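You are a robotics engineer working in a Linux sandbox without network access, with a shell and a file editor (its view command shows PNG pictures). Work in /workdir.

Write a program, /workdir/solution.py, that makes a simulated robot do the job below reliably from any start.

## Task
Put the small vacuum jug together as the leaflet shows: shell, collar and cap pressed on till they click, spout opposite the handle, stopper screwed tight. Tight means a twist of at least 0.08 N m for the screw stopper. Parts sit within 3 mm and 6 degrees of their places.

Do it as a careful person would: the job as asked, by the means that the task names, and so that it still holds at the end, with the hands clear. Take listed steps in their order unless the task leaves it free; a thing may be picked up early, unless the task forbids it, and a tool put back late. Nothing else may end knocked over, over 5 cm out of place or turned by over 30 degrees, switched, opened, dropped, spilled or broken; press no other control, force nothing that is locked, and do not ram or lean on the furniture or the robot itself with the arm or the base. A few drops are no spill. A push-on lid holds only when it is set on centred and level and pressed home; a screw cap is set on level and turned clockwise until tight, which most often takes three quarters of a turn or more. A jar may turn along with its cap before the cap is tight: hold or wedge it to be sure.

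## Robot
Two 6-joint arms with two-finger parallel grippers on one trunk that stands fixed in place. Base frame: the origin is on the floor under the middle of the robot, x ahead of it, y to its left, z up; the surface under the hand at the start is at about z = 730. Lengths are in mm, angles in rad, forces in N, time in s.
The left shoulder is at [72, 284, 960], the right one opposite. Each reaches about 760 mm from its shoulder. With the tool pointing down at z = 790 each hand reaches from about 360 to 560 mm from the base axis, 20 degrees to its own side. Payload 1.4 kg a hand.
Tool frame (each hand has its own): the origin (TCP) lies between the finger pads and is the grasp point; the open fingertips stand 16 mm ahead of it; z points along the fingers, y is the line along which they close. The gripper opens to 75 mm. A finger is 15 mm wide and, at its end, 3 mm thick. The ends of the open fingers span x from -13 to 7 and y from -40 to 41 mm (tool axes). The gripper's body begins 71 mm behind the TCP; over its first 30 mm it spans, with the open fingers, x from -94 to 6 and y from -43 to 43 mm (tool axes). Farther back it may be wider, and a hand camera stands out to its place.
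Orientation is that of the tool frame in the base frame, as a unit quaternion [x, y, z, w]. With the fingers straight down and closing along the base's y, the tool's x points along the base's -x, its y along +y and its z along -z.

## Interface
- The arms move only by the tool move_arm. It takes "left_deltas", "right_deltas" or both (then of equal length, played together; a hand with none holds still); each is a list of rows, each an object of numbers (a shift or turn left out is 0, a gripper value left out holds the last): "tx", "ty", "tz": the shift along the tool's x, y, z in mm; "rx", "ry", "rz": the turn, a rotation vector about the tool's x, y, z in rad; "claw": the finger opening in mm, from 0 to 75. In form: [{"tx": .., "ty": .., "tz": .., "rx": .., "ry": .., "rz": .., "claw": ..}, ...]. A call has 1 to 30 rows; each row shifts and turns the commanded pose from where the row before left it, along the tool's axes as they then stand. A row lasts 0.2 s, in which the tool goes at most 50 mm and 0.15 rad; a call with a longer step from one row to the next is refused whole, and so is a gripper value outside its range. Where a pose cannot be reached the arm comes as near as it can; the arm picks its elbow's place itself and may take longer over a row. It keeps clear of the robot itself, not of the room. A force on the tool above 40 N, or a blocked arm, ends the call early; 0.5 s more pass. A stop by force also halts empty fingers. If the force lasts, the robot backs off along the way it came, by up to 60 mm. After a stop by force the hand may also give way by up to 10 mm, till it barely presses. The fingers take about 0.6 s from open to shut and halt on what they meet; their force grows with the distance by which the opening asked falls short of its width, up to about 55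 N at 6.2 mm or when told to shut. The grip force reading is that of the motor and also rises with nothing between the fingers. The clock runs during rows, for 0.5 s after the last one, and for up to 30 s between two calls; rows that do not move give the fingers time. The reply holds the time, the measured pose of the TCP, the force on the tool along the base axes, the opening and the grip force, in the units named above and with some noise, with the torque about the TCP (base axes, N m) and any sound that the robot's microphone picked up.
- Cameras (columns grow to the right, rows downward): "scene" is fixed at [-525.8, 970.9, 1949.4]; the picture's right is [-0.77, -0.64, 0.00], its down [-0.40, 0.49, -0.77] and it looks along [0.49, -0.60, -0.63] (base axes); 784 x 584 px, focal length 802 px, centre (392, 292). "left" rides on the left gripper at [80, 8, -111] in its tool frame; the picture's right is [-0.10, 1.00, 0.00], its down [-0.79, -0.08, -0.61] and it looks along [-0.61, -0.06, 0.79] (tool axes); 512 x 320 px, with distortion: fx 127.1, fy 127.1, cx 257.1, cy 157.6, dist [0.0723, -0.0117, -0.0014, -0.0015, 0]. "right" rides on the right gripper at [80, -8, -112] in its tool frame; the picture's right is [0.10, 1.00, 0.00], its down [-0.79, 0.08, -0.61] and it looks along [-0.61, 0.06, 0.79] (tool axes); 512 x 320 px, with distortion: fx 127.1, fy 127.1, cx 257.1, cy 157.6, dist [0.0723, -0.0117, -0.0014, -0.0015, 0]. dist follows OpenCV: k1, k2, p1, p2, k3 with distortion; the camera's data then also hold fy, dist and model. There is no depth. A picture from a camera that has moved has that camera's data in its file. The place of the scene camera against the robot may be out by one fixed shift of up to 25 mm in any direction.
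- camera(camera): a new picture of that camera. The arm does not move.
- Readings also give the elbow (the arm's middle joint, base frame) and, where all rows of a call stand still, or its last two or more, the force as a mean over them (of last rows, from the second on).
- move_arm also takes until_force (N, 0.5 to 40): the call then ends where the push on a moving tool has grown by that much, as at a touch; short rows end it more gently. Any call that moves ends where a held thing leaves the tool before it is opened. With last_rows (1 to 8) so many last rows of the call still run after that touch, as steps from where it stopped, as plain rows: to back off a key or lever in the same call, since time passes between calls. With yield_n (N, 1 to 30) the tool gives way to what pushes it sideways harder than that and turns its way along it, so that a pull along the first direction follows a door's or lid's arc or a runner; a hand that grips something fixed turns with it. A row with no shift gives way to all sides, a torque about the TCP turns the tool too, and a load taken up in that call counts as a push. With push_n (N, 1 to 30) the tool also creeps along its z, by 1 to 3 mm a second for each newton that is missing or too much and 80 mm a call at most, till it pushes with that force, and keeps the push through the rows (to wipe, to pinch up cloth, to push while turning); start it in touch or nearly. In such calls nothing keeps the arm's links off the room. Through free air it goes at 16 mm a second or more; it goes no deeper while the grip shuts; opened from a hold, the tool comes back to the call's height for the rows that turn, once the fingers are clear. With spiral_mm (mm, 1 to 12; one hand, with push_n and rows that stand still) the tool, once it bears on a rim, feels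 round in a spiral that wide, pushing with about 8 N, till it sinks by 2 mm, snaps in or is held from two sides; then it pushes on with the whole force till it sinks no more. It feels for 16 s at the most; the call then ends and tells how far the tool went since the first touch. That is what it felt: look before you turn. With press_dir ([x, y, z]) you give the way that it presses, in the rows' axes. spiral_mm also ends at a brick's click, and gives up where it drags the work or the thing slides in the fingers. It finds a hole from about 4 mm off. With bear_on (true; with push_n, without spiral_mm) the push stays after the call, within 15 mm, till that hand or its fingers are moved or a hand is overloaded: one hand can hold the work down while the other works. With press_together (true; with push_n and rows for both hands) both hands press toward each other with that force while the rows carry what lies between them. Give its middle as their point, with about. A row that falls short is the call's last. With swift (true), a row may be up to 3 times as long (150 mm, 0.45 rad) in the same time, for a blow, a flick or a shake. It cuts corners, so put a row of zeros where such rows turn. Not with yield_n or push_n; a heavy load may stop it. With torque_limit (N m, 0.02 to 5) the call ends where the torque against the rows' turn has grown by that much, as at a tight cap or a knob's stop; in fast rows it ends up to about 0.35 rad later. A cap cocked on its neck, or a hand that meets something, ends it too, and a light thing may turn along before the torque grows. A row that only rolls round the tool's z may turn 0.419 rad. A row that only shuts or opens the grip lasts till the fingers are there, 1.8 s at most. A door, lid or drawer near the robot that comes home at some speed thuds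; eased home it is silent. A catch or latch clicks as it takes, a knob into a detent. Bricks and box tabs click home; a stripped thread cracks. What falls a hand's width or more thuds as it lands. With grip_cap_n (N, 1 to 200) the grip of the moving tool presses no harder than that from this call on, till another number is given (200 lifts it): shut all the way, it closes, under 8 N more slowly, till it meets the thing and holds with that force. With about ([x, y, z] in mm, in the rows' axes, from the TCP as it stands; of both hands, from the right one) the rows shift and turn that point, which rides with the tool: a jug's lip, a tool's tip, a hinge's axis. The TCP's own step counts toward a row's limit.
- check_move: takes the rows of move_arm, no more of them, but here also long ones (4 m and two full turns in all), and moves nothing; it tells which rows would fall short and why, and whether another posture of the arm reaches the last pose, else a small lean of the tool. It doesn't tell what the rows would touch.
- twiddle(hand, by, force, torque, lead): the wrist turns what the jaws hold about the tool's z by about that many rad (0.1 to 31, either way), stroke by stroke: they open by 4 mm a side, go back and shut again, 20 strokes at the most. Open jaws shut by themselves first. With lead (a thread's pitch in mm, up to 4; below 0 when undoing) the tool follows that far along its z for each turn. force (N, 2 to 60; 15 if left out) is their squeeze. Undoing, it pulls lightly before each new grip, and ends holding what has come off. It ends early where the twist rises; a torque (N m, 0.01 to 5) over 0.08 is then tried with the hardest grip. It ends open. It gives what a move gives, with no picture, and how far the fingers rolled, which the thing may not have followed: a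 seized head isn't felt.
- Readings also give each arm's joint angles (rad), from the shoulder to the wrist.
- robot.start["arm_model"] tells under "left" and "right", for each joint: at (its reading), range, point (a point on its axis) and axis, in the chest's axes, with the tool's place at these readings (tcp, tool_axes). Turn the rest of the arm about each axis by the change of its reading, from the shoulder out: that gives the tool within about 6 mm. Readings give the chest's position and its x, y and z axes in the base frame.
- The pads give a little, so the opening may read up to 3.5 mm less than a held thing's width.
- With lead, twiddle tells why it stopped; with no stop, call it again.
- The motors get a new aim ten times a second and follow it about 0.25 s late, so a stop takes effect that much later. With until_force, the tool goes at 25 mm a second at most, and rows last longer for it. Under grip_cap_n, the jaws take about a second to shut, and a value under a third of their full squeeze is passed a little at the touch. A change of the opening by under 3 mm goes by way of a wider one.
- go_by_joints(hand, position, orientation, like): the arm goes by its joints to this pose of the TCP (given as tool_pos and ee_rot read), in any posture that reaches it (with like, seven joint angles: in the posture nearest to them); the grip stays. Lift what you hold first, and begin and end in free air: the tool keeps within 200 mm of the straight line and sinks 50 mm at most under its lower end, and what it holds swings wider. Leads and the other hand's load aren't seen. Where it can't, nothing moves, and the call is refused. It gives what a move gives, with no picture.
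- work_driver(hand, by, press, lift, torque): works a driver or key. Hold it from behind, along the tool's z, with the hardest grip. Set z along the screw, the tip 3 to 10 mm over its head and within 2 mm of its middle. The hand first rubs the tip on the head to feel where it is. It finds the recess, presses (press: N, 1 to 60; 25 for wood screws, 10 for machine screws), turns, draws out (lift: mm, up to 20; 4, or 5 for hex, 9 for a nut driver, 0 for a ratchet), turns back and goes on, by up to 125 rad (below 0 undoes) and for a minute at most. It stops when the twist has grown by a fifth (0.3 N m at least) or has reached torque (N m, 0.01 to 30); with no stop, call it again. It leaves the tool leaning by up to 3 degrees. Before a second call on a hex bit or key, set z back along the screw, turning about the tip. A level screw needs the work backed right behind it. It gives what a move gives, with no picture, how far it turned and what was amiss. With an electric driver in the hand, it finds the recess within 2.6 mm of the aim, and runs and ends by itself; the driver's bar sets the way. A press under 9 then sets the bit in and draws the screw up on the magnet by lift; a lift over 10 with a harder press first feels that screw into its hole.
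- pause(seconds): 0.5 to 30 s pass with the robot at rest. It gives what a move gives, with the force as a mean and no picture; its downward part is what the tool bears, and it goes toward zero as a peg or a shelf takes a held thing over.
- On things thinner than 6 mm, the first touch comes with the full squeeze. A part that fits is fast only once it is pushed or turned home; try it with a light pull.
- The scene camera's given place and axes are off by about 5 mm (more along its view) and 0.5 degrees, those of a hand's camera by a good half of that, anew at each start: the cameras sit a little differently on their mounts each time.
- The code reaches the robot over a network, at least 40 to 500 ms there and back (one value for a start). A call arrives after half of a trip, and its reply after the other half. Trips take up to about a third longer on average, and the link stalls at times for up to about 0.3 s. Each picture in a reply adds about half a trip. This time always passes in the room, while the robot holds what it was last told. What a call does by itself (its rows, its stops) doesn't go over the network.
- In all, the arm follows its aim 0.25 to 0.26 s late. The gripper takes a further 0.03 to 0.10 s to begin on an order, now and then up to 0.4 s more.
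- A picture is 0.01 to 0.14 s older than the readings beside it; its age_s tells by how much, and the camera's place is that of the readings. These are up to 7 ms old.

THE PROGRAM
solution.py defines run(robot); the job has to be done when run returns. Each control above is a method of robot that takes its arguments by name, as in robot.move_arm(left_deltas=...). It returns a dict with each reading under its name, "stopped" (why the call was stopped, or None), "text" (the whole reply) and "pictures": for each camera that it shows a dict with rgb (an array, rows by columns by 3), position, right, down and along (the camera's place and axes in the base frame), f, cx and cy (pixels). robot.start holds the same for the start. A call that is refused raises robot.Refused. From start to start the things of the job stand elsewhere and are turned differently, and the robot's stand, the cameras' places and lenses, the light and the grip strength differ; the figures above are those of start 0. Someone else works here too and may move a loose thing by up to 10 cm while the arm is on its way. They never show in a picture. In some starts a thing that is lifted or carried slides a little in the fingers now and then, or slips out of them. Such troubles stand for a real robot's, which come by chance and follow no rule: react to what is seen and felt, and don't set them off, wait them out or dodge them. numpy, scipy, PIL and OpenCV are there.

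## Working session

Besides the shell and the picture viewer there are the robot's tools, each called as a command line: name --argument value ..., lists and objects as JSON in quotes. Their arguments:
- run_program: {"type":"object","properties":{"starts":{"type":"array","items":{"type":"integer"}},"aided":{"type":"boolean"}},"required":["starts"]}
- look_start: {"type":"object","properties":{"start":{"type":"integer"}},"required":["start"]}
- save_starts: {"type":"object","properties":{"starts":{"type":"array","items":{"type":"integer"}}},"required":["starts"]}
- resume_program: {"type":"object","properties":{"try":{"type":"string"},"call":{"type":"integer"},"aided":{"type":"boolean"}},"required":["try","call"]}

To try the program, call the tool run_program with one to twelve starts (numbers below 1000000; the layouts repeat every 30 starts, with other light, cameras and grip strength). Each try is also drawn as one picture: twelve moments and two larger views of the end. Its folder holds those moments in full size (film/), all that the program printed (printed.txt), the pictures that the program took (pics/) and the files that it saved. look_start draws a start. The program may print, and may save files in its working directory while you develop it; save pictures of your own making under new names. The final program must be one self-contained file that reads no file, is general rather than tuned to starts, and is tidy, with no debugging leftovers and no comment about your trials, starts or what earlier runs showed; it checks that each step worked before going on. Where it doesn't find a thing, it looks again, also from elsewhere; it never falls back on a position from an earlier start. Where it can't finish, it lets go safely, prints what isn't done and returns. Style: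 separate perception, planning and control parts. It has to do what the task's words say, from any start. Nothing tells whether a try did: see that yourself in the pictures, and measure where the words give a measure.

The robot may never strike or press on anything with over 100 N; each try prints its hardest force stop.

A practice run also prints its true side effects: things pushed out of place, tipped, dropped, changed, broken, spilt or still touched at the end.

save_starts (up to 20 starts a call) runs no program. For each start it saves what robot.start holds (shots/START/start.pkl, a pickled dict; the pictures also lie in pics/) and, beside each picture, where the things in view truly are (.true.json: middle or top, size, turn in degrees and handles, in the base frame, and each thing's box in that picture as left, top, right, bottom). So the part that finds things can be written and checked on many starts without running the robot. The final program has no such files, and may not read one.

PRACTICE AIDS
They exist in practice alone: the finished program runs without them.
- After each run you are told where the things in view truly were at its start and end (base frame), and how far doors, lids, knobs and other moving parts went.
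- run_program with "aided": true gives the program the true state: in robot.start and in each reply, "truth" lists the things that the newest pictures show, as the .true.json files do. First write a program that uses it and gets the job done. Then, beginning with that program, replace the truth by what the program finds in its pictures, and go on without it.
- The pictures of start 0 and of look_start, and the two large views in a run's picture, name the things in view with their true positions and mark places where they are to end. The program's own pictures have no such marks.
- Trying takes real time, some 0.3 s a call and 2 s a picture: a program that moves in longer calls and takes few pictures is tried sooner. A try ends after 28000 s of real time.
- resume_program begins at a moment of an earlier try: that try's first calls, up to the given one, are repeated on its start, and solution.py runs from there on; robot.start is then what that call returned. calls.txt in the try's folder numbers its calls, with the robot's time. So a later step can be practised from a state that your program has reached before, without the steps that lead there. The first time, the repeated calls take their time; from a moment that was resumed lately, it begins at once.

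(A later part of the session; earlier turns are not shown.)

```bash
cd /workdir && cat src/c_fit.py src/f_control.py
```

```text
def edge_maps(picture, bins=8):
    """For each direction of an edge's normal, how clearly (0 to 1) each pixel shows such an edge."""
    gx, gy = (cv2.Sobel(picture.smooth, cv2.CV_32F, *order) / 8 for order in ((1, 0), (0, 1)))
    xx, xy, yy = (gx * gx).sum(2), (gx * gy).sum(2), (gy * gy).sum(2)
    angles = np.arange(bins) * np.pi / bins
    across = np.sqrt(np.maximum([c * c * xx + 2 * c * s * xy + s * s * yy
                                 for c, s in zip(np.cos(angles), np.sin(angles))], 0))
    clear = np.maximum(across - 1.5 * np.roll(across, bins // 2, 0), 0)
    return (clear / (clear + 6 + 0.5 * cv2.blur(np.sqrt(xx + yy), (5, 5)))).astype(np.float32) * 1.5


TINTS = {"red": np.array([1, -1.8, 0.8]), "black": np.array([-1.0, -0.5, 0]), "white": np.array([0, 0, 1.0])}


def hidden(picture, points, own=None):
    """Which world points the arms, or parts other than `own`, hide from the camera."""
    eye = picture.frame[0].p
    mask = behind_balls(picture.arms, points, eye)
    for name, pose in picture.poses.items():
        if name != own:
            shape = SHAPES[name]
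            bound = np.append(pose.apply([0, 0, shape.height / 2]), shape.bound + 3)
            near = ~mask & behind_balls(bound[None], points + 200 * unit(points - eye), eye)
            if near.any():
                mask[near] = shape.hides(pose.local(points[near]), pose.local(eye))
    return mask


class Outline:
    """The outline that a part should have in a picture, and how the filter's errors move it."""

    def __init__(self, picture, name, pose, G=0, body=True, lug=False):
        camera, G_camera = picture.frame
        self.name, self.picture, self.pose = name, picture, pose
        self.G = G - carry_twist(pose.p - camera.p) @ G_camera
        shape, eye = SHAPES[name], pose.local(camera.p)
        self.scale = picture.focal[0] / np.linalg.norm(eye - UP * shape.height / 2)
        pieces = [shape.body_outline] * body + [shape.lug_outline] * lug
        points, tangents, outward, weights, ids = (
            np.concatenate(f) for f in zip(*(piece(eye, max(1.5, 1.5 / self.scale)) for piece in pieces)))
        points = pose.apply(points)
        keep = picture.shows(camera.local(points))
        keep[keep] = ~hidden(picture, points[keep], name)
        self.share = weights[keep].sum() / max(weights.sum(), 1e-6)
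        self.points, self.weights, self.ids = points[keep], weights[keep], ids[keep]
        self.pixels = picture.project(camera.local(self.points))
        flow = picture.project(camera.local(self.points[:, None] + 0.1 * np.eye(3))) - self.pixels[:, None]
        flow = np.concatenate([flow, np.cross((self.points - pose.p)[:, :, None], flow, axis=1)], 1) / 0.1
        along, out = (np.einsum("nk,nkp->np", v[keep] @ pose.R.T, flow[:, :3]) for v in (tangents, outward))
        normals = unit(along[:, ::-1] * [1, -1])
        self.normals = normals * np.where((normals * out).sum(1) < 0, -1, 1)[:, None]
        self.rows = np.einsum("nkp,np->nk", flow, self.normals)
        self.drift = flow.sum(0).T / max(len(flow), 1)

    @property
    def usable(self):
        return len(self.points) >= 14 and self.share > 0.12

    def likeness(self, shifts):
        """How well the picture's edges bear the outline out (0 to 1), for each shift in pixels."""
        maps = self.picture.edges
        few = slice(None, None, 1 + len(self.points) // 200)
        bins = np.round(np.arctan2(*self.normals[few].T[::-1]) / np.pi * len(maps)).astype(int) % len(maps)
        at = np.clip(np.round(self.pixels[few] + shifts[:, None]).astype(int), 0, self.picture.size - 1)
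        return maps[bins, at[..., 1], at[..., 0]] @ self.weights[few] / self.weights[few].sum()

    def matches(self, reach, count=4):
        """The best few (likeness, shift) within so many pixels."""
        steps = np.arange(-reach, reach + 1)
        shifts = np.stack(np.meshgrid(steps, steps), -1).reshape(-1, 2)
        score = self.likeness(shifts).reshape(len(steps), -1).astype(np.float32)
        peaks = np.flatnonzero(score >= cv2.dilate(score, np.ones((5, 5))))
        return [(score.flat[i], shifts[i]) for i in peaks[np.argsort(-score.flat[peaks])[:count]]]

    def darkness(self):
        """For each point, how much darker (-1 to 1) it is just inside the outline than just outside."""
        inside, outside = self.picture.light_at(self.pixels[:, None] + [[-1.3], [1.3]] * self.normals[:, None])[..., 0].T
        return (outside - inside) / (np.abs(outside) + np.abs(inside) + 0.02)

    def offsets(self, reach):
        """Distance from each outline point to the edge in the picture, and that edge's clearness."""
        steps = np.arange(-reach - 1, reach + 1.01, 0.5)
        strip = self.picture.light_at(self.pixels[:, None] + steps[:, None] * self.normals[:, None])
        gain = 116 * np.maximum(strip.mean(1, keepdims=True), 0.004) ** -0.545
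        rise = (strip[:, 2:] - strip[:, :-2]) * gain
        slope = np.linalg.norm(rise, axis=2)
        colour, edge = SHAPES[self.name].colour, self.ids < CREASE
        if colour == "red":
            fall = -(strip[:, 2:] - strip[:, :-2]) @ TINTS[colour] * gain[..., 0]
            slope[edge] = np.maximum(1.5 * fall[edge], 0)
        elif colour in TINTS:
            slope[edge] *= np.where(rise[edge] @ TINTS[colour] < 0, 1, 0.3)
        left, middle, right, steps = slope[:, :-2], slope[:, 1:-1], slope[:, 2:], steps[2:-2]
        score = np.where((middle >= left) & (middle > right), middle * np.exp(-0.8 * (steps / reach) ** 2), 0)
        best = np.arange(len(score)), score.argmax(1)
        offset = steps[best[1]] + 0.25 * (left - right)[best] / np.minimum((left - 2 * middle + right)[best], -1e-6)
        return np.where(score[best] > 0, offset, 0), np.clip((middle[best] - 3) / 12, 0, 1) * (score[best] > 0)

    def evidence(self, reach):
        """Information and pull on the part's twist against the camera, from the edges near by."""
        offset, clear = self.offsets(reach)
        rims = self.ids[:, None] == np.unique(self.ids)
        A = np.hstack([self.rows, self.normals, np.ones((len(offset), 1)), rims])
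        slack = np.diag(1 / np.r_[[30] * 3, [0.3] * 3, 0.12, 0.12, 0.25, [0.2] * rims.shape[1]] ** 2)
        residual = offset
        for width in (reach, reach / 3, reach / 4):
            w = self.weights * clear / (1 + (residual / width) ** 2) ** 2 / 0.6 ** 2
            H, pull = (A.T * w) @ A, (A.T * w) @ offset
            residual = offset - A @ np.linalg.solve(H + slack + np.diag(np.r_[[1] * 3, [1e3] * 3, np.zeros(len(H) - 6)]), pull)
        self.support = np.average(clear * (np.abs(offset) < 1), weights=self.weights)
        mixed = H[:6, 6:] @ np.linalg.inv((H + slack)[6:, 6:])
        H, pull = H[:6, :6] - mixed @ H[6:, :6], pull[:6] - mixed @ pull[6:]
        soften = np.linalg.inv(np.eye(6) + H * np.array([0.1] * 3 + [0.15 * DEG] * 2 + [0.8 * DEG]) ** 2)
        return soften @ H, soften @ pull


def outlines(world, picture, names):
    """The usable outlines of the named parts, at the filter's present state."""
    picture.frame = world.camera_frame(picture)
    picture.poses = {name: world.frame(name, picture.joints)[0] for name in world.parent}
    picture.arms = np.vstack([world.arm_balls(hand, picture.joints[hand], picture.gaps[hand],
                                              seen_from_hand=hand == picture.camera) for hand in HANDS])
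    found = [Outline(picture, name, *world.frame(name, picture.joints), lug=world.lug_found(name)) for name in names]
    return [outline for outline in found if outline.usable]


def agreeing_shifts(world, shown):
    """Pairs outlines with matches in the picture so that all of them fit the filter's errors."""
    A = np.vstack([o.drift @ o.G for o in shown])
    S = A @ world.P @ A.T
    S += np.diag(0.7 ** 2 + 0.03 ** 2 * np.diag(S))
    beam = [(0.0, [], np.zeros(0))]
    for k, outline in enumerate(shown):
        here = [2 * k, 2 * k + 1]
        reach = int(min(3.5 * np.sqrt(S[here, here].max()) + 1, 45))
        worth = min(len(outline.points), 120) / 3
        options, grown = outline.matches(reach), list(beam)
        for score, used, shifts in beam:
            gain = np.linalg.solve(S[np.ix_(used, used)], S[np.ix_(used, here)]).T if used else np.zeros((2, 0))
            spread = S[np.ix_(here, here)] - gain @ S[np.ix_(used, here)]
            for likeness, shift in options:
                miss = shift - gain @ shifts
                cost = miss @ np.linalg.solve(spread, miss) / 2 + np.log(np.linalg.det(spread)) / 2
                grown.append((score + worth * (likeness - LEAST_LIKENESS) - cost, used + here, np.r_[shifts, shift]))
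        beam = sorted(grown, key=lambda b: -b[0])[:40]
    _, used, shifts = beam[0]
    return {shown[i // 2].name: shift for i, shift in zip(used[::2], shifts.reshape(-1, 2))}


LEAST_LIKENESS = 0.2


def fit_picture(world, picture, names):
    """Updates the filter with a picture. Gives, for each part in view, how well it was borne out."""
    shown = outlines(world, picture, names)
    verdict = {outline.name: (0.0, outline.share) for outline in shown}
    reaches = [None, None, 3, 2, 1.5, 1.5]

    def evidence(turn):
        nonlocal shown
        if turn:
            shown = outlines(world, picture, list(verdict) if turn == 1 else [o.name for o in shown])
        information, pull = np.zeros_like(world.P), np.zeros(len(world.x))
        if reaches[turn] is None and shown:
            shifts = agreeing_shifts(world, shown)
            shown = [outline for outline in shown if outline.name in shifts]
        for outline in shown:
            if reaches[turn] is None:
                H, b = outline.drift.T @ outline.drift, outline.drift.T @ shifts[outline.name]
            else:
                H, b = outline.evidence(reaches[turn])
                verdict[outline.name] = outline.support, outline.share
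            information += outline.G.T @ H @ outline.G
            pull += outline.G.T @ b
        return information, pull

    world.update(evidence, len(reaches))
    for outline in shown:
        if outline.name in world.votes and outline.support > 0.25:
            world.vote(outline.name, lug_votes(outline))
    return verdict


def lug_votes(outline):
    """For each turn of a part about its axis, how well the picture bears out its handle or spout."""
    votes = np.zeros(len(LUG_TURNS))
    for k, turn in enumerate(LUG_TURNS):
        lug = Outline(outline.picture, outline.name, outline.pose @ Pose(R=rot(UP * turn)), body=False, lug=True)
        if len(lug.points):
            votes[k] = (lug.darkness() - 0.12).sum()
    return votes


# ======================================================================================
# Control
# ======================================================================================

class Arms:
    """Moves the arms by their joints. The aim leads each joint by what friction and load hold back."""

    FRICTION = np.array([[0.4, 0.2, 0.3, 0.6, 0.7, 0.6], [0, 0.11, 0.11, 0.12, 0.12, 0]]) * DEG
    STIFFNESS = np.array([80, 80, 80, 10, 10, 10]) * 1000.0

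    def __init__(self, robot, world):
        self.robot, self.world = robot, world
        self.aim = {hand: world.kin[hand].at.copy() for hand in HANDS}
        self.command = {hand: world.kin[hand].tool for hand in HANDS}
        self.load = {hand: np.zeros(6) for hand in HANDS}
        self.weight = {hand: 0.0 for hand in HANDS}
        self.reply, self.heard = robot.start, []

    def take(self, reply):
        self.reply = reply
        self.heard += [line[6:].strip() for line in reply["text"].splitlines() if line.startswith("heard:")]
        for hand in HANDS:
            self.world.note_tool(hand, Pose(reply[hand + "_tool_pos"], Rotation.from_quat(reply[hand + "_ee_rot"]).as_matrix()))
            self.world.gaps[hand] = reply[hand + "_finger_gap"]
        return reply

    def read(self, hand):
        return self.world.joints[hand].q

    def friction(self, hand, q):
        """How far friction lets each joint lag; it grows with the weight on the joint."""
        return self.FRICTION[0] + self.FRICTION[1] * np.abs(self.world.weight_torques(hand, q))

    def holding(self, hand, q):
        """The aim that holds the arm, with what it carries, at a posture."""
        tool, points, axes = self.world.kin[hand].chain(q)
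        return q + self.load[hand] + np.cross(axes, tool.p - points)[:, 2] * self.weight[hand] / self.STIFFNESS

    def picture(self, camera):
        return self.world.stamp(Picture(camera, self.robot.camera(camera=camera)["pictures"][camera]))

    def play(self, hand, aims, claws=None, **options):
        """Sends one row for each aim, or more where the step is too long for a row."""
        kin, rows = self.world.kin[hand], []
        for aim, claw in zip(aims, claws or [None] * len(aims)):
            step = self.command[hand].inv() @ kin.forward(aim)
            count = 1 + int(max(np.linalg.norm(step.p) / 42, np.linalg.norm(rotvec(step.R)) / 0.13))
            for q in np.linspace(self.aim[hand], aim, count + 1)[1:]:
                step = self.command[hand].inv() @ kin.forward(q)
                shift, turn = np.round(step.p, 1), np.round(rotvec(step.R), 4)
                self.command[hand] = self.command[hand] @ Pose(shift, rot(turn))
                rows.append(dict(zip(("tx", "ty", "tz", "rx", "ry", "rz"), np.r_[shift, turn].tolist())))
                if claw is not None:
                    rows[-1]["claw"] = float(np.clip(claw, 0, OPEN))
            self.aim[hand] = np.array(aim)
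        for first in range(0, len(rows), 30):
            reply = self.take(self.robot.move_arm(**{hand + "_deltas": rows[first:first + 30]}, **options))
            if reply["stopped"] or "out of reach" in reply["text"]:
                self.take_over(hand)
                return False
        return True

    def take_over(self, hand):
        """After a stop the robot's aim is its own: sets it to where the arm stands."""
        self.aim[hand] = self.within(hand, self.holding(hand, self.read(hand)))
        pose = self.command[hand] = self.world.kin[hand].forward(self.aim[hand])
        self.take(self.robot.go_by_joints(hand=hand, position=pose.p.tolist(),
                                          orientation=Rotation.from_matrix(pose.R).as_quat().tolist()))

    def within(self, hand, q):
        kin = self.world.kin[hand]
        return np.clip(q, kin.limits[:, 0] + 0.004, kin.limits[:, 1] - 0.004)

    def follow(self, hand, way, pace=30, **options):
        """Goes through postures at `pace` mm a row."""
        points = [self.read(hand)]
        for q in way:
            points += list(np.linspace(points[-1], q, 2 + int(sweep(points[-1], q) / pace))[1:])
            if pace > 12 and q is not way[-1]:
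                points.append(q)
        aims, side = [], np.clip((self.aim[hand] - self.holding(hand, points[0])) / self.friction(hand, points[0]), -1, 1)
        for before, q in zip(points, points[1:]):
            side = np.clip(side + (q - before) / (0.08 * DEG), -1, 1)
            aims.append(self.within(hand, self.holding(hand, q) + 0.9 * side * self.friction(hand, q)))
        return self.play(hand, aims + aims[-1:], **options)

    def travel(self, hand, goal):
        way = Room(self.world, hand).path(goal)
        if way is None:
            raise Trouble("no free way for the %s arm" % hand)
        if not self.follow(hand, way):
            raise Trouble("the %s arm was stopped on its way" % hand)

    def posture(self, hand, tool):
        q = self.world.reading_for(hand, tool)
        if q is None or self.world.kin[hand].slack(q) < 0:
            raise Trouble("a pose is out of the %s arm's reach" % hand)
        return q

    def straight(self, hand, tool, pace):
        """Postures every `pace` mm on the straight way to a pose."""
        start = self.world.tool(hand)
        turn = rotvec(tool.R @ start.R.T)
        count = 1 + int((np.linalg.norm(tool.p - start.p) + 200 * np.linalg.norm(turn)) / pace)
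        return [self.posture(hand, Pose(start.p + s * (tool.p - start.p), rot(s * turn) @ start.R))
                for s in np.arange(1, count + 1) / count]

    def line(self, hand, tool, pace=8):
        return self.follow(hand, self.straight(hand, tool, pace), 12)

    def sway(self, hand, way, cycles=3, lead=0.0, learn=False, strength=1.35, **options):
        """Goes slowly through postures while the aims swing about them, so that the joints don't stick."""
        goal, course = way[-1], way[-1] - way[max(len(way) - 3, 0)]
        way = np.array([self.holding(hand, q) for q in way]) + lead
        count = 4 * cycles
        swing = (-1.0) ** (np.arange(count) // 2) * np.minimum(strength, 0.65 + 0.065 * np.arange(count)[::-1])
        along = np.linspace(0, len(way) - 1, count - 2)
        points = np.stack([np.interp(along, range(len(way)), joint) for joint in way.T], 1)
        points = np.vstack([points, way[-1], way[-1]])
        friction = self.friction(hand, goal)
        points += 0.3 * friction * np.clip(course / (1.5 * DEG), -1, 1)
        aims = points + swing[:, None] * friction * self.world.kin[hand].signs * [1, 1, -1, 1, -1, 1]
        self.world.joints[hand] = Joints(self.read(hand))
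        done = self.play(hand, [self.within(hand, q) for q in np.vstack([aims, points[-2:]])], **options)
        if done and learn:
            self.load[hand] = np.clip(self.load[hand] + learn * (goal - self.read(hand)), -2.5 * DEG, 2.5 * DEG)
        return done

    def settle(self, hand, tool, point=PINCH, within=0.8, rounds=5):
        """Brings the point (in the tool's frame) to where the pose has it, and learns the joints' load."""
        for turn in range(rounds):
            self.sway(hand, [self.posture(hand, tool)], learn=0.8 if turn < 2 else 0.5)
            if np.linalg.norm((self.world.tool(hand).apply(point) - tool.apply(point)) * [1, 1, 0.6]) < within:
                return True
        return False

    def dipped(self, hand, q, depth):
        """The posture with the shoulder alone turned so that the tool is lower by `depth`."""
        tool, points, axes = self.world.kin[hand].chain(q)
        return q - np.eye(6)[1] * depth / np.cross(axes[1], tool.p - points[1])[2]

    def dip(self, hand, depth):
        """Lowers the tool by the shoulder alone. The other joints stay stuck, so its course is exact."""
        goal = self.dipped(hand, self.read(hand), depth)
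        lead = np.sign(goal - self.read(hand)) * self.friction(hand, goal)
        aims = np.tile(self.aim[hand], (5, 1))
        aims[:, 1] = np.linspace(self.holding(hand, self.read(hand)) + lead / 2, self.holding(hand, goal) + lead, 4)[[0, 1, 2, 3, 3], 1]
        return self.play(hand, list(aims))

    def glide(self, hand, tool, strength=1.0, **options):
        """Takes the tool straight to a pose, swaying."""
        way = self.straight(hand, tool, 10)
        return self.sway(hand, [self.read(hand)] + way, 2 + len(way) // 2, strength=strength, **options)

    def relax(self, hand):
        """Takes the strain out of the joints."""
        aim = self.within(hand, self.holding(hand, self.read(hand)))
        self.play(hand, list(np.linspace(self.aim[hand], aim, 4)[1:]))

    def strain(self, hand, point, force, torque=np.zeros(3)):
        """The lead of the aim at which the arm bears on a point with a force (N) and a torque (N mm)."""
        _, points, axes = self.world.true_chain(hand, self.world.joints[hand])
        return (np.cross(axes, point - points) @ force + axes @ torque) / self.STIFFNESS

    def fingers(self, hand, gap, force=30):
        self.play(hand, [self.aim[hand]] * 3, [gap] * 3, grip_cap_n=force)
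        return self.world.gaps[hand]
```

```bash
cd /workdir && cat src/e_plan.py
```

```text
# ======================================================================================
# Planning
# ======================================================================================

class Trouble(Exception):
    """A step did not work; the job looks again and tries anew."""


PINCH = np.array([-1.0, 0.0, 9.0])
TRUNK = np.vstack([row_of_balls((0, 0, 800, 65), (0, 0, 1500, 65), 12),
                   row_of_balls((40, -400, 830, 85), (40, 400, 830, 85), 14)])


def tool_turn(azimuth, pitch):
    """Fingers down and leaning by `pitch` toward `azimuth`, closing level and across it."""
    return rot(UP * azimuth) @ rot([0, -pitch, 0]) @ np.diag([-1.0, 1.0, -1.0])


def pinching(point, azimuth, pitch):
    turn = tool_turn(azimuth, pitch)
    return Pose(point - turn @ PINCH, turn)


def reachable(world, hand, tool, slack=2.5 * DEG):
    """The joint readings for a pose, if it leaves the joints some room."""
    q = world.reading_for(hand, tool)
    return q if q is not None and world.kin[hand].slack(q) > slack else None


def ball_gap(a, b):
    return (cdist(a[:, :3], b[:, :3]) - a[:, 3:] - b[:, 3]).min() if len(a) and len(b) else np.inf


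class Room:
    """What one arm, with its load, has to keep clear of."""

    def __init__(self, world, hand, gap=None, other=True):
        self.world, self.hand = world, hand
        self.gripper = gripper_balls(world.gaps[hand] if gap is None else gap)
        self.things = {name: world.pose(name) for name in world.parent if world.root(name) != hand}
        self.load = np.vstack([np.zeros((0, 4))] + [placed(world.relative(name, hand), SHAPES[name].balls())
                                                    for name in world.parent if world.root(name) == hand])
        self.other = world.arm_balls(OTHER[hand]) if other else np.zeros((0, 4))
        self.field = ConvexHull(np.vstack([world.known, [(-200, 700), (-200, -700), (250, 600), (250, -600)]])).equations

    def clearance(self, q, touching=None):
        """The least gap round the arm. Fingers and load may meet the table and the parts in `touching`.

        Other things may stand beyond the field of the parts, so the hand leaves it only high up.
        """
        tool, points, _ = self.world.true_chain(self.hand, Joints(q))
        balls = np.vstack([placed(tool, np.vstack([self.load, self.gripper])), link_balls(points)])
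        body = len(self.load) + FINGER_BALLS
        firm = balls if touching is None else balls[body:]
        least = min((firm[:, 2] - firm[:, 3]).min() - TABLE, ball_gap(balls, self.other) - 10,
                    ball_gap(balls[:-LINK_BALLS], TRUNK), self.inside(balls[balls[:, 2] - balls[:, 3] < TABLE + 300]))
        for name, pose in self.things.items():
            some, shape = firm if name in (touching or ()) else balls, SHAPES[name]
            local = pose.local(some[:, :3])
            near = np.linalg.norm(local - UP * shape.height / 2, axis=1) - some[:, 3] < shape.bound + min(least, 60)
            if near.any():
                least = min(least, (shape.distance(local[near]) - some[near, 3]).min())
        return least

    def inside(self, balls):
        beyond = (balls[:, :2] @ self.field[:, :2].T + self.field[:, 2]).max(1)
        return np.min(75 + 0.45 * (balls[:, 2] - TABLE) - beyond - balls[:, 3], initial=np.inf)

    def raised(self, q, height):
        """The posture with the tool so much higher; it leans where the wrist's range ends."""
        kin = self.world.kin[self.hand]
        tool = kin.forward(q).shifted(UP * height)
        inward = unit((kin.base - tool.p) * [1, 1, 0])
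        for shift in range(0, 200, 20):
            high = kin.inverse(tool.shifted(inward * shift))
            if high is not None and high[2] > kin.limits[2, 0] + 5 * DEG:
                return np.clip(high, kin.limits[:, 0] + 3 * DEG, kin.limits[:, 1] - 3 * DEG)
        return q

    def path(self, goal, margin=22):
        """Postures to pass on a free way from here to the goal, as low as can be; None if none is found."""
        start = self.world.joints[self.hand].q
        ends = [(q, self.clearance(q) - 1.5) for q in (start, goal)]

        def free(a, b):
            count = 2 + int(sweep(a, b) / 18)
            return all(self.clearance(q) >= min(margin, *(gap + 0.15 * sweep(q, end) for end, gap in ends))
                       for q in np.linspace(a, b, count)[np.argsort(np.arange(count) * 0.618 % 1)])

        rise = self.world.tool(self.hand, Joints(goal)).p[2] - self.world.tool(self.hand).p[2]
        tries = [[]] + [[self.raised(start, h + max(rise, 0)), self.raised(goal, h + max(-rise, 0))]
                        for h in (0, 25, 50, 90, 130, 180, 240, 300)]
        dice = np.random.default_rng(0)
        for _ in range(120):
            a, b = (self.raised(q, dice.uniform(0, 250)) for q in (start, goal))
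            via = self.raised((a + b) / 2 + dice.normal(0, [0.4, 0.4, 0.4, 0.2, 0.2, 0.2]), 0)
            tries.append([a, via, b])
        for vias in tries:
            way = [start] + vias + [goal]
            if all(self.clearance(q) > min(ends[0][1], ends[1][1], margin) for q in vias) and all(map(free, way, way[1:])):
                return way[1:]
        return None


def sweep(a, b):
    """About how far the hand goes between two postures."""
    return np.linalg.norm((a - b) * [480, 480, 350, 250, 200, 130])


def parked(world, hand):
    """A posture that is high, drawn back and turned to the arm's own side."""
    kin = world.kin[hand]
    return np.array([0.7 * np.sign(kin.base[1]) * kin.signs[0], -0.25, 1.6, 1.2, np.pi / 2, 0.0])


def viewpoint(world, hand, points, across=None, keep_off=np.zeros((0, 4)), distance=150, elevation=20 * DEG):
    """A free posture from which the hand's camera sees the points from near by, or None.

    The view is best at right angles to `across`; the arm stays away from the balls `keep_off`.
    """
    room, mount, kin = Room(world, hand), world.mount[hand], world.kin[hand]
    room.other = np.vstack([room.other, keep_off])
    middle, dice, count = points.mean(0), np.random.default_rng(1), 1500
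    azimuth = heading(kin.base - middle) + dice.uniform(-2.0, 2.0, count)
    height = np.clip(elevation + dice.normal(0, 14 * DEG, count), 2 * DEG, 70 * DEG)
    far = distance * np.exp(np.abs(dice.normal(0, 0.5, count)))
    ways = np.stack([np.cos(azimuth) * np.cos(height), np.sin(azimuth) * np.cos(height), np.sin(height)], 1)
    costs = 2 * np.log(far / distance) + ((height - elevation) / (25 * DEG)) ** 2
    if across is not None:
        costs += 1.5 * (unit(ways[:, :2]) @ unit(across[:2])) ** 2
    best = (np.inf, None)
    for k in np.argsort(costs):
        if costs[k] > best[0]:
            break
        for _ in range(4):
            sight = unit(mount.R @ [dice.uniform(-0.9, 0.9), dice.uniform(-0.65, -0.25), 1])
            normal = np.cross(sight, -ways[k])
            turn = rot(ways[k] * dice.uniform(-np.pi, np.pi)) @ rot(unit(normal) * np.arccos(-sight @ ways[k]))
            eye = middle + ways[k] * far[k]
            tool = Pose(eye - turn @ mount.p, turn)
            rough = kin.inverse(tool)
            if rough is None or kin.slack(rough) < 0 or (q := reachable(world, hand, tool, 5 * DEG)) is None:
                continue
            cost = costs[k] + sweep(q, world.joints[hand].q) / 1500
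            if cost < best[0] and room.clearance(q) > 25:
                view = (tool @ mount).local(points)
                blocked = behind_balls(np.vstack([placed(tool, room.gripper[:-5]), room.other]), points, eye)
                cost += 3 * np.mean(blocked | ~world.lens[hand].shows(view, 12)) + 2 * np.mean(screened(room, middle, eye))
                best = min(best, (cost, q), key=lambda b: b[0])
    return best[1]


def screened(room, point, eye):
    """Whether parts that stand apart from a point hide its surroundings from the eye."""
    points = point + 25 * np.vstack([np.eye(3), -np.eye(3)])
    mask = np.zeros(len(points), bool)
    for name, pose in room.things.items():
        if np.linalg.norm((pose.p - point)[:2]) > 30:
            mask |= SHAPES[name].hides(pose.local(points), pose.local(eye))
    return mask


PITCHES = np.array([0, 10, 20, 27, 34, 40, 45, 50, 55]) * DEG
TURNS = np.arange(24) * 15 * DEG
RELAY_COST, MOVE_JUG_COST = 4.0, 8.0


class Move(NamedTuple):
    """One way to take a part from where it stands to a goal."""

    hand: str
    azimuth: float
    pitch: float
    goal: Pose


def grasp(name, pose, azimuth, pitch):
    """The tool's pose for holding an upright part; the fingers' lowest corners are at its `tip` height."""
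    return pinching(pose.apply(UP * (PARTS[name].tip + 8 * np.sin(pitch) + 7 * np.cos(pitch))), azimuth, pitch)


def opening(name):
    return min(OPEN, PARTS[name].width + 26)


def posture_cost(world, hand, q, pitch, exact):
    """Stretched arms and steep grips are less exact, which counts most on the jug."""
    if q is None:
        return np.inf
    stretch, cramp = max(0, 85 - q[2] / DEG) / 20, max(0, 12 - world.kin[hand].slack(q) / DEG) / 6
    if exact:
        return (pitch / (30 * DEG)) ** 2 + stretch ** 2 + 0.15 * stretch ** 4 + cramp ** 2
    return 0.3 * ((pitch / (30 * DEG)) ** 2 + stretch ** 2 + cramp ** 2)


def rough_costs(world, point, exact):
    """Costs by hand and pitch of pinching at a point with the arm pointing straight at it."""
    return np.array([[posture_cost(world, hand, reachable(world, hand, pinching(
        point, heading(point - world.kin[hand].base), pitch)), pitch, exact) for pitch in PITCHES] for hand in HANDS])


def grip_costs(world, name, pose, exact=False, lift=25):
    """Costs by hand, pitch and azimuth (from the pose's yaw) of holding a part there and lifting it."""
    costs = np.full((len(HANDS), len(PITCHES), len(TURNS)), np.inf)
    touching = [name] + (world.jug() if exact else [])
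    for h, hand in enumerate(HANDS):
        room = Room(world, hand, opening(name), other=False)
        room.load = room.load[:0]
        if name in room.things:
            room.things[name] = pose
        for k, azimuth in enumerate(pose.yaw + TURNS):
            aside = abs(wrap(azimuth - heading(pose.p - world.kin[hand].base)))
            for p, pitch in enumerate(PITCHES if aside < 105 * DEG else ()):
                tool = grasp(name, pose, azimuth, pitch)
                q = reachable(world, hand, tool)
                if q is not None and reachable(world, hand, tool.shifted(UP * lift)) is not None:
                    gap = room.clearance(q, touching)
                    if gap > 3:
                        costs[h, p, k] = (posture_cost(world, hand, q, pitch, exact)
                                          + (aside / (60 * DEG)) ** 2 + (max(0, 22 - gap) / 9) ** 2)
    return costs


def joined(name, pick, place):
    """Costs of whole moves, by the part's turn against the place's yaw, hand, pitch and azimuth."""
    if name == "collar":
        pick = pick + np.where(np.abs(np.sin(TURNS)) < 0.6, 2 * np.sin(TURNS) ** 2, np.inf)
    return np.array([pick + np.roll(place, -turn, 2) for turn in range(len(TURNS))])


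def by_turn(costs):
    return costs.reshape(len(TURNS), -1).min(1)


def cheapest(costs, here, place):
    turn, h, p, k = np.unravel_index(costs.argmin(), costs.shape)
    return Move(HANDS[h], here.yaw + TURNS[k], PITCHES[p], place @ Pose(R=rot(UP * TURNS[turn])))


def seat_of(world, name):
    """Where a part belongs, upright and turned like the part that bears it or, the collar, against it."""
    below = world.pose(PARTS[name].on)
    return Pose(below.apply(UP * PARTS[name].seat), rot(UP * (below.yaw + np.pi * (name == "collar"))))


def headroom(world, name):
    """How far above its seat a part is clear of the jug."""
    return max(world.pose(n).p[2] + SHAPES[n].height for n in world.jug()) - seat_of(world, name).p[2]


def standing_gap(world, name, pose):
    """The gap from a part at a pose to the loose parts round it."""
    balls = placed(pose, SHAPES[name].balls())
    others = [n for n in world.parent if n != name and world.root(n) is None and (n not in world.jug() or pose.p[2] < TABLE + 5)]
    return min([(SHAPES[n].distance(world.pose(n).local(balls[:, :3])) - balls[:, 3]).min() for n in others], default=np.inf)


def free_spots(world, name):
    """Places between the parts, so surely on the table, with room for this part; and how crowded each is."""
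    hull = ConvexHull(world.known, qhull_options="QJ").equations
    low, high = world.known.min(0), world.known.max(0)
    spots = np.mgrid[low[0]:high[0]:25, low[1]:high[1]:25].reshape(2, -1).T
    spots = spots[(spots @ hull[:, :2].T + hull[:, 2]).max(1) < 5]
    gaps = np.full(len(spots), np.inf)
    for other in world.parent:
        if other != name and world.root(other) is None:
            balls = placed(world.pose(other), SHAPES[other].balls())
            gaps = np.minimum(gaps, (cdist(spots, balls[:, :2]) - balls[:, 3]).min(1) - SHAPES[name].radius)
    return [(spot, (max(0, 60 - gap) / 20) ** 2) for spot, gap in zip(spots, gaps) if gap > 18]


def plan_site(world):
    """The move of the foot to a better place for the jug, or None if it stands well enough."""
    picks = [rough_costs(world, world.pose(n).p + UP * (PARTS[n].tip + 10), False) for n in PARTS if n != "foot"]

    def cost(xy):
        place = rough_costs(world, np.append(xy, TABLE + 205), True)
        farthest = max(np.linalg.norm(xy - world.kin[hand].base[:2]) for hand in HANDS)
        return (sum(min((pick + place).min(), min(pick.min(), 20) + place.min() + RELAY_COST) for pick in picks)
                + (max(0, farthest - 620) / 30) ** 2)

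    here = world.pose("foot")
    stay, pick = cost(here.p[:2]), grip_costs(world, "foot", here)
    spots = sorted(((cost(spot) + 2 * crowding, spot) for spot, crowding in free_spots(world, "foot")), key=lambda s: s[0])
    for total, spot in spots[:25]:
        if total + MOVE_JUG_COST > stay:
            break
        costs = joined("foot", pick, grip_costs(world, "foot", standing(spot)))
        if np.isfinite(costs.min()):
            return cheapest(costs, here, standing(spot))
    return None


def turn_costs(world, name, seat):
    """What each yaw of a part on its seat costs: the shell's handle settles where the spout must point."""
    if name == "collar":
        return np.where(TURNS == 0, 0, np.inf)
    if name != "shell":
        return np.zeros(len(TURNS))
    pick = grip_costs(world, "collar", world.pose("collar"))
    place = grip_costs(world, "collar", seat.shifted(UP * PARTS["collar"].seat), True)
    collar = np.minimum(by_turn(joined("collar", pick, place)), min(pick.min(), 20) + place.min() + RELAY_COST)
    gaps = np.array([standing_gap(world, name, seat @ Pose(R=rot(UP * turn))) for turn in TURNS])
    return np.roll(collar, len(TURNS) // 2) + (np.maximum(0, 40 - gaps) / 10) ** 2


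def plan_move(world, name):
    """The next move of a part: to its seat, or to a place on the table from which that is easier.

    Gives the move and whether it ends on the seat.
    """
    here, seat = world.pose(name), seat_of(world, name)
    pick, place = grip_costs(world, name, here), grip_costs(world, name, seat, True, headroom(world, name) + 14)
    turned = turn_costs(world, name, seat)
    direct = joined(name, pick, place) + turned[:, None, None, None]
    best = direct.min(), cheapest(direct, here, seat), True
    if best[0] > pick.min() + place.min() + turned.min() + RELAY_COST:
        spots = []
        for spot, crowding in free_spots(world, name):
            put = rough_costs(world, np.append(spot, TABLE + PARTS[name].tip + 10), False)
            spots.append(((pick.min(2) + put).min() + (put + place.min(2)).min() + crowding, spot))
        for _, spot in sorted(spots, key=lambda s: s[0])[:6]:
            put = grip_costs(world, name, standing(spot))
            onward = [(by_turn(joined(name, np.roll(put, -turn, 2), place)) + turned).min()
                      + (np.inf if standing_gap(world, name, standing(spot, TURNS[turn])) < 15 else 0)
                      for turn in range(len(TURNS))]
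            costs = joined(name, pick, put) + np.array(onward)[:, None, None, None] + RELAY_COST / 2
            best = min(best, (costs.min(), cheapest(costs, here, standing(spot)), False), key=lambda b: b[0])
    if not np.isfinite(best[0]):
        raise Trouble("no arm can bring the %s to its place" % name)
    return best[1:]
```

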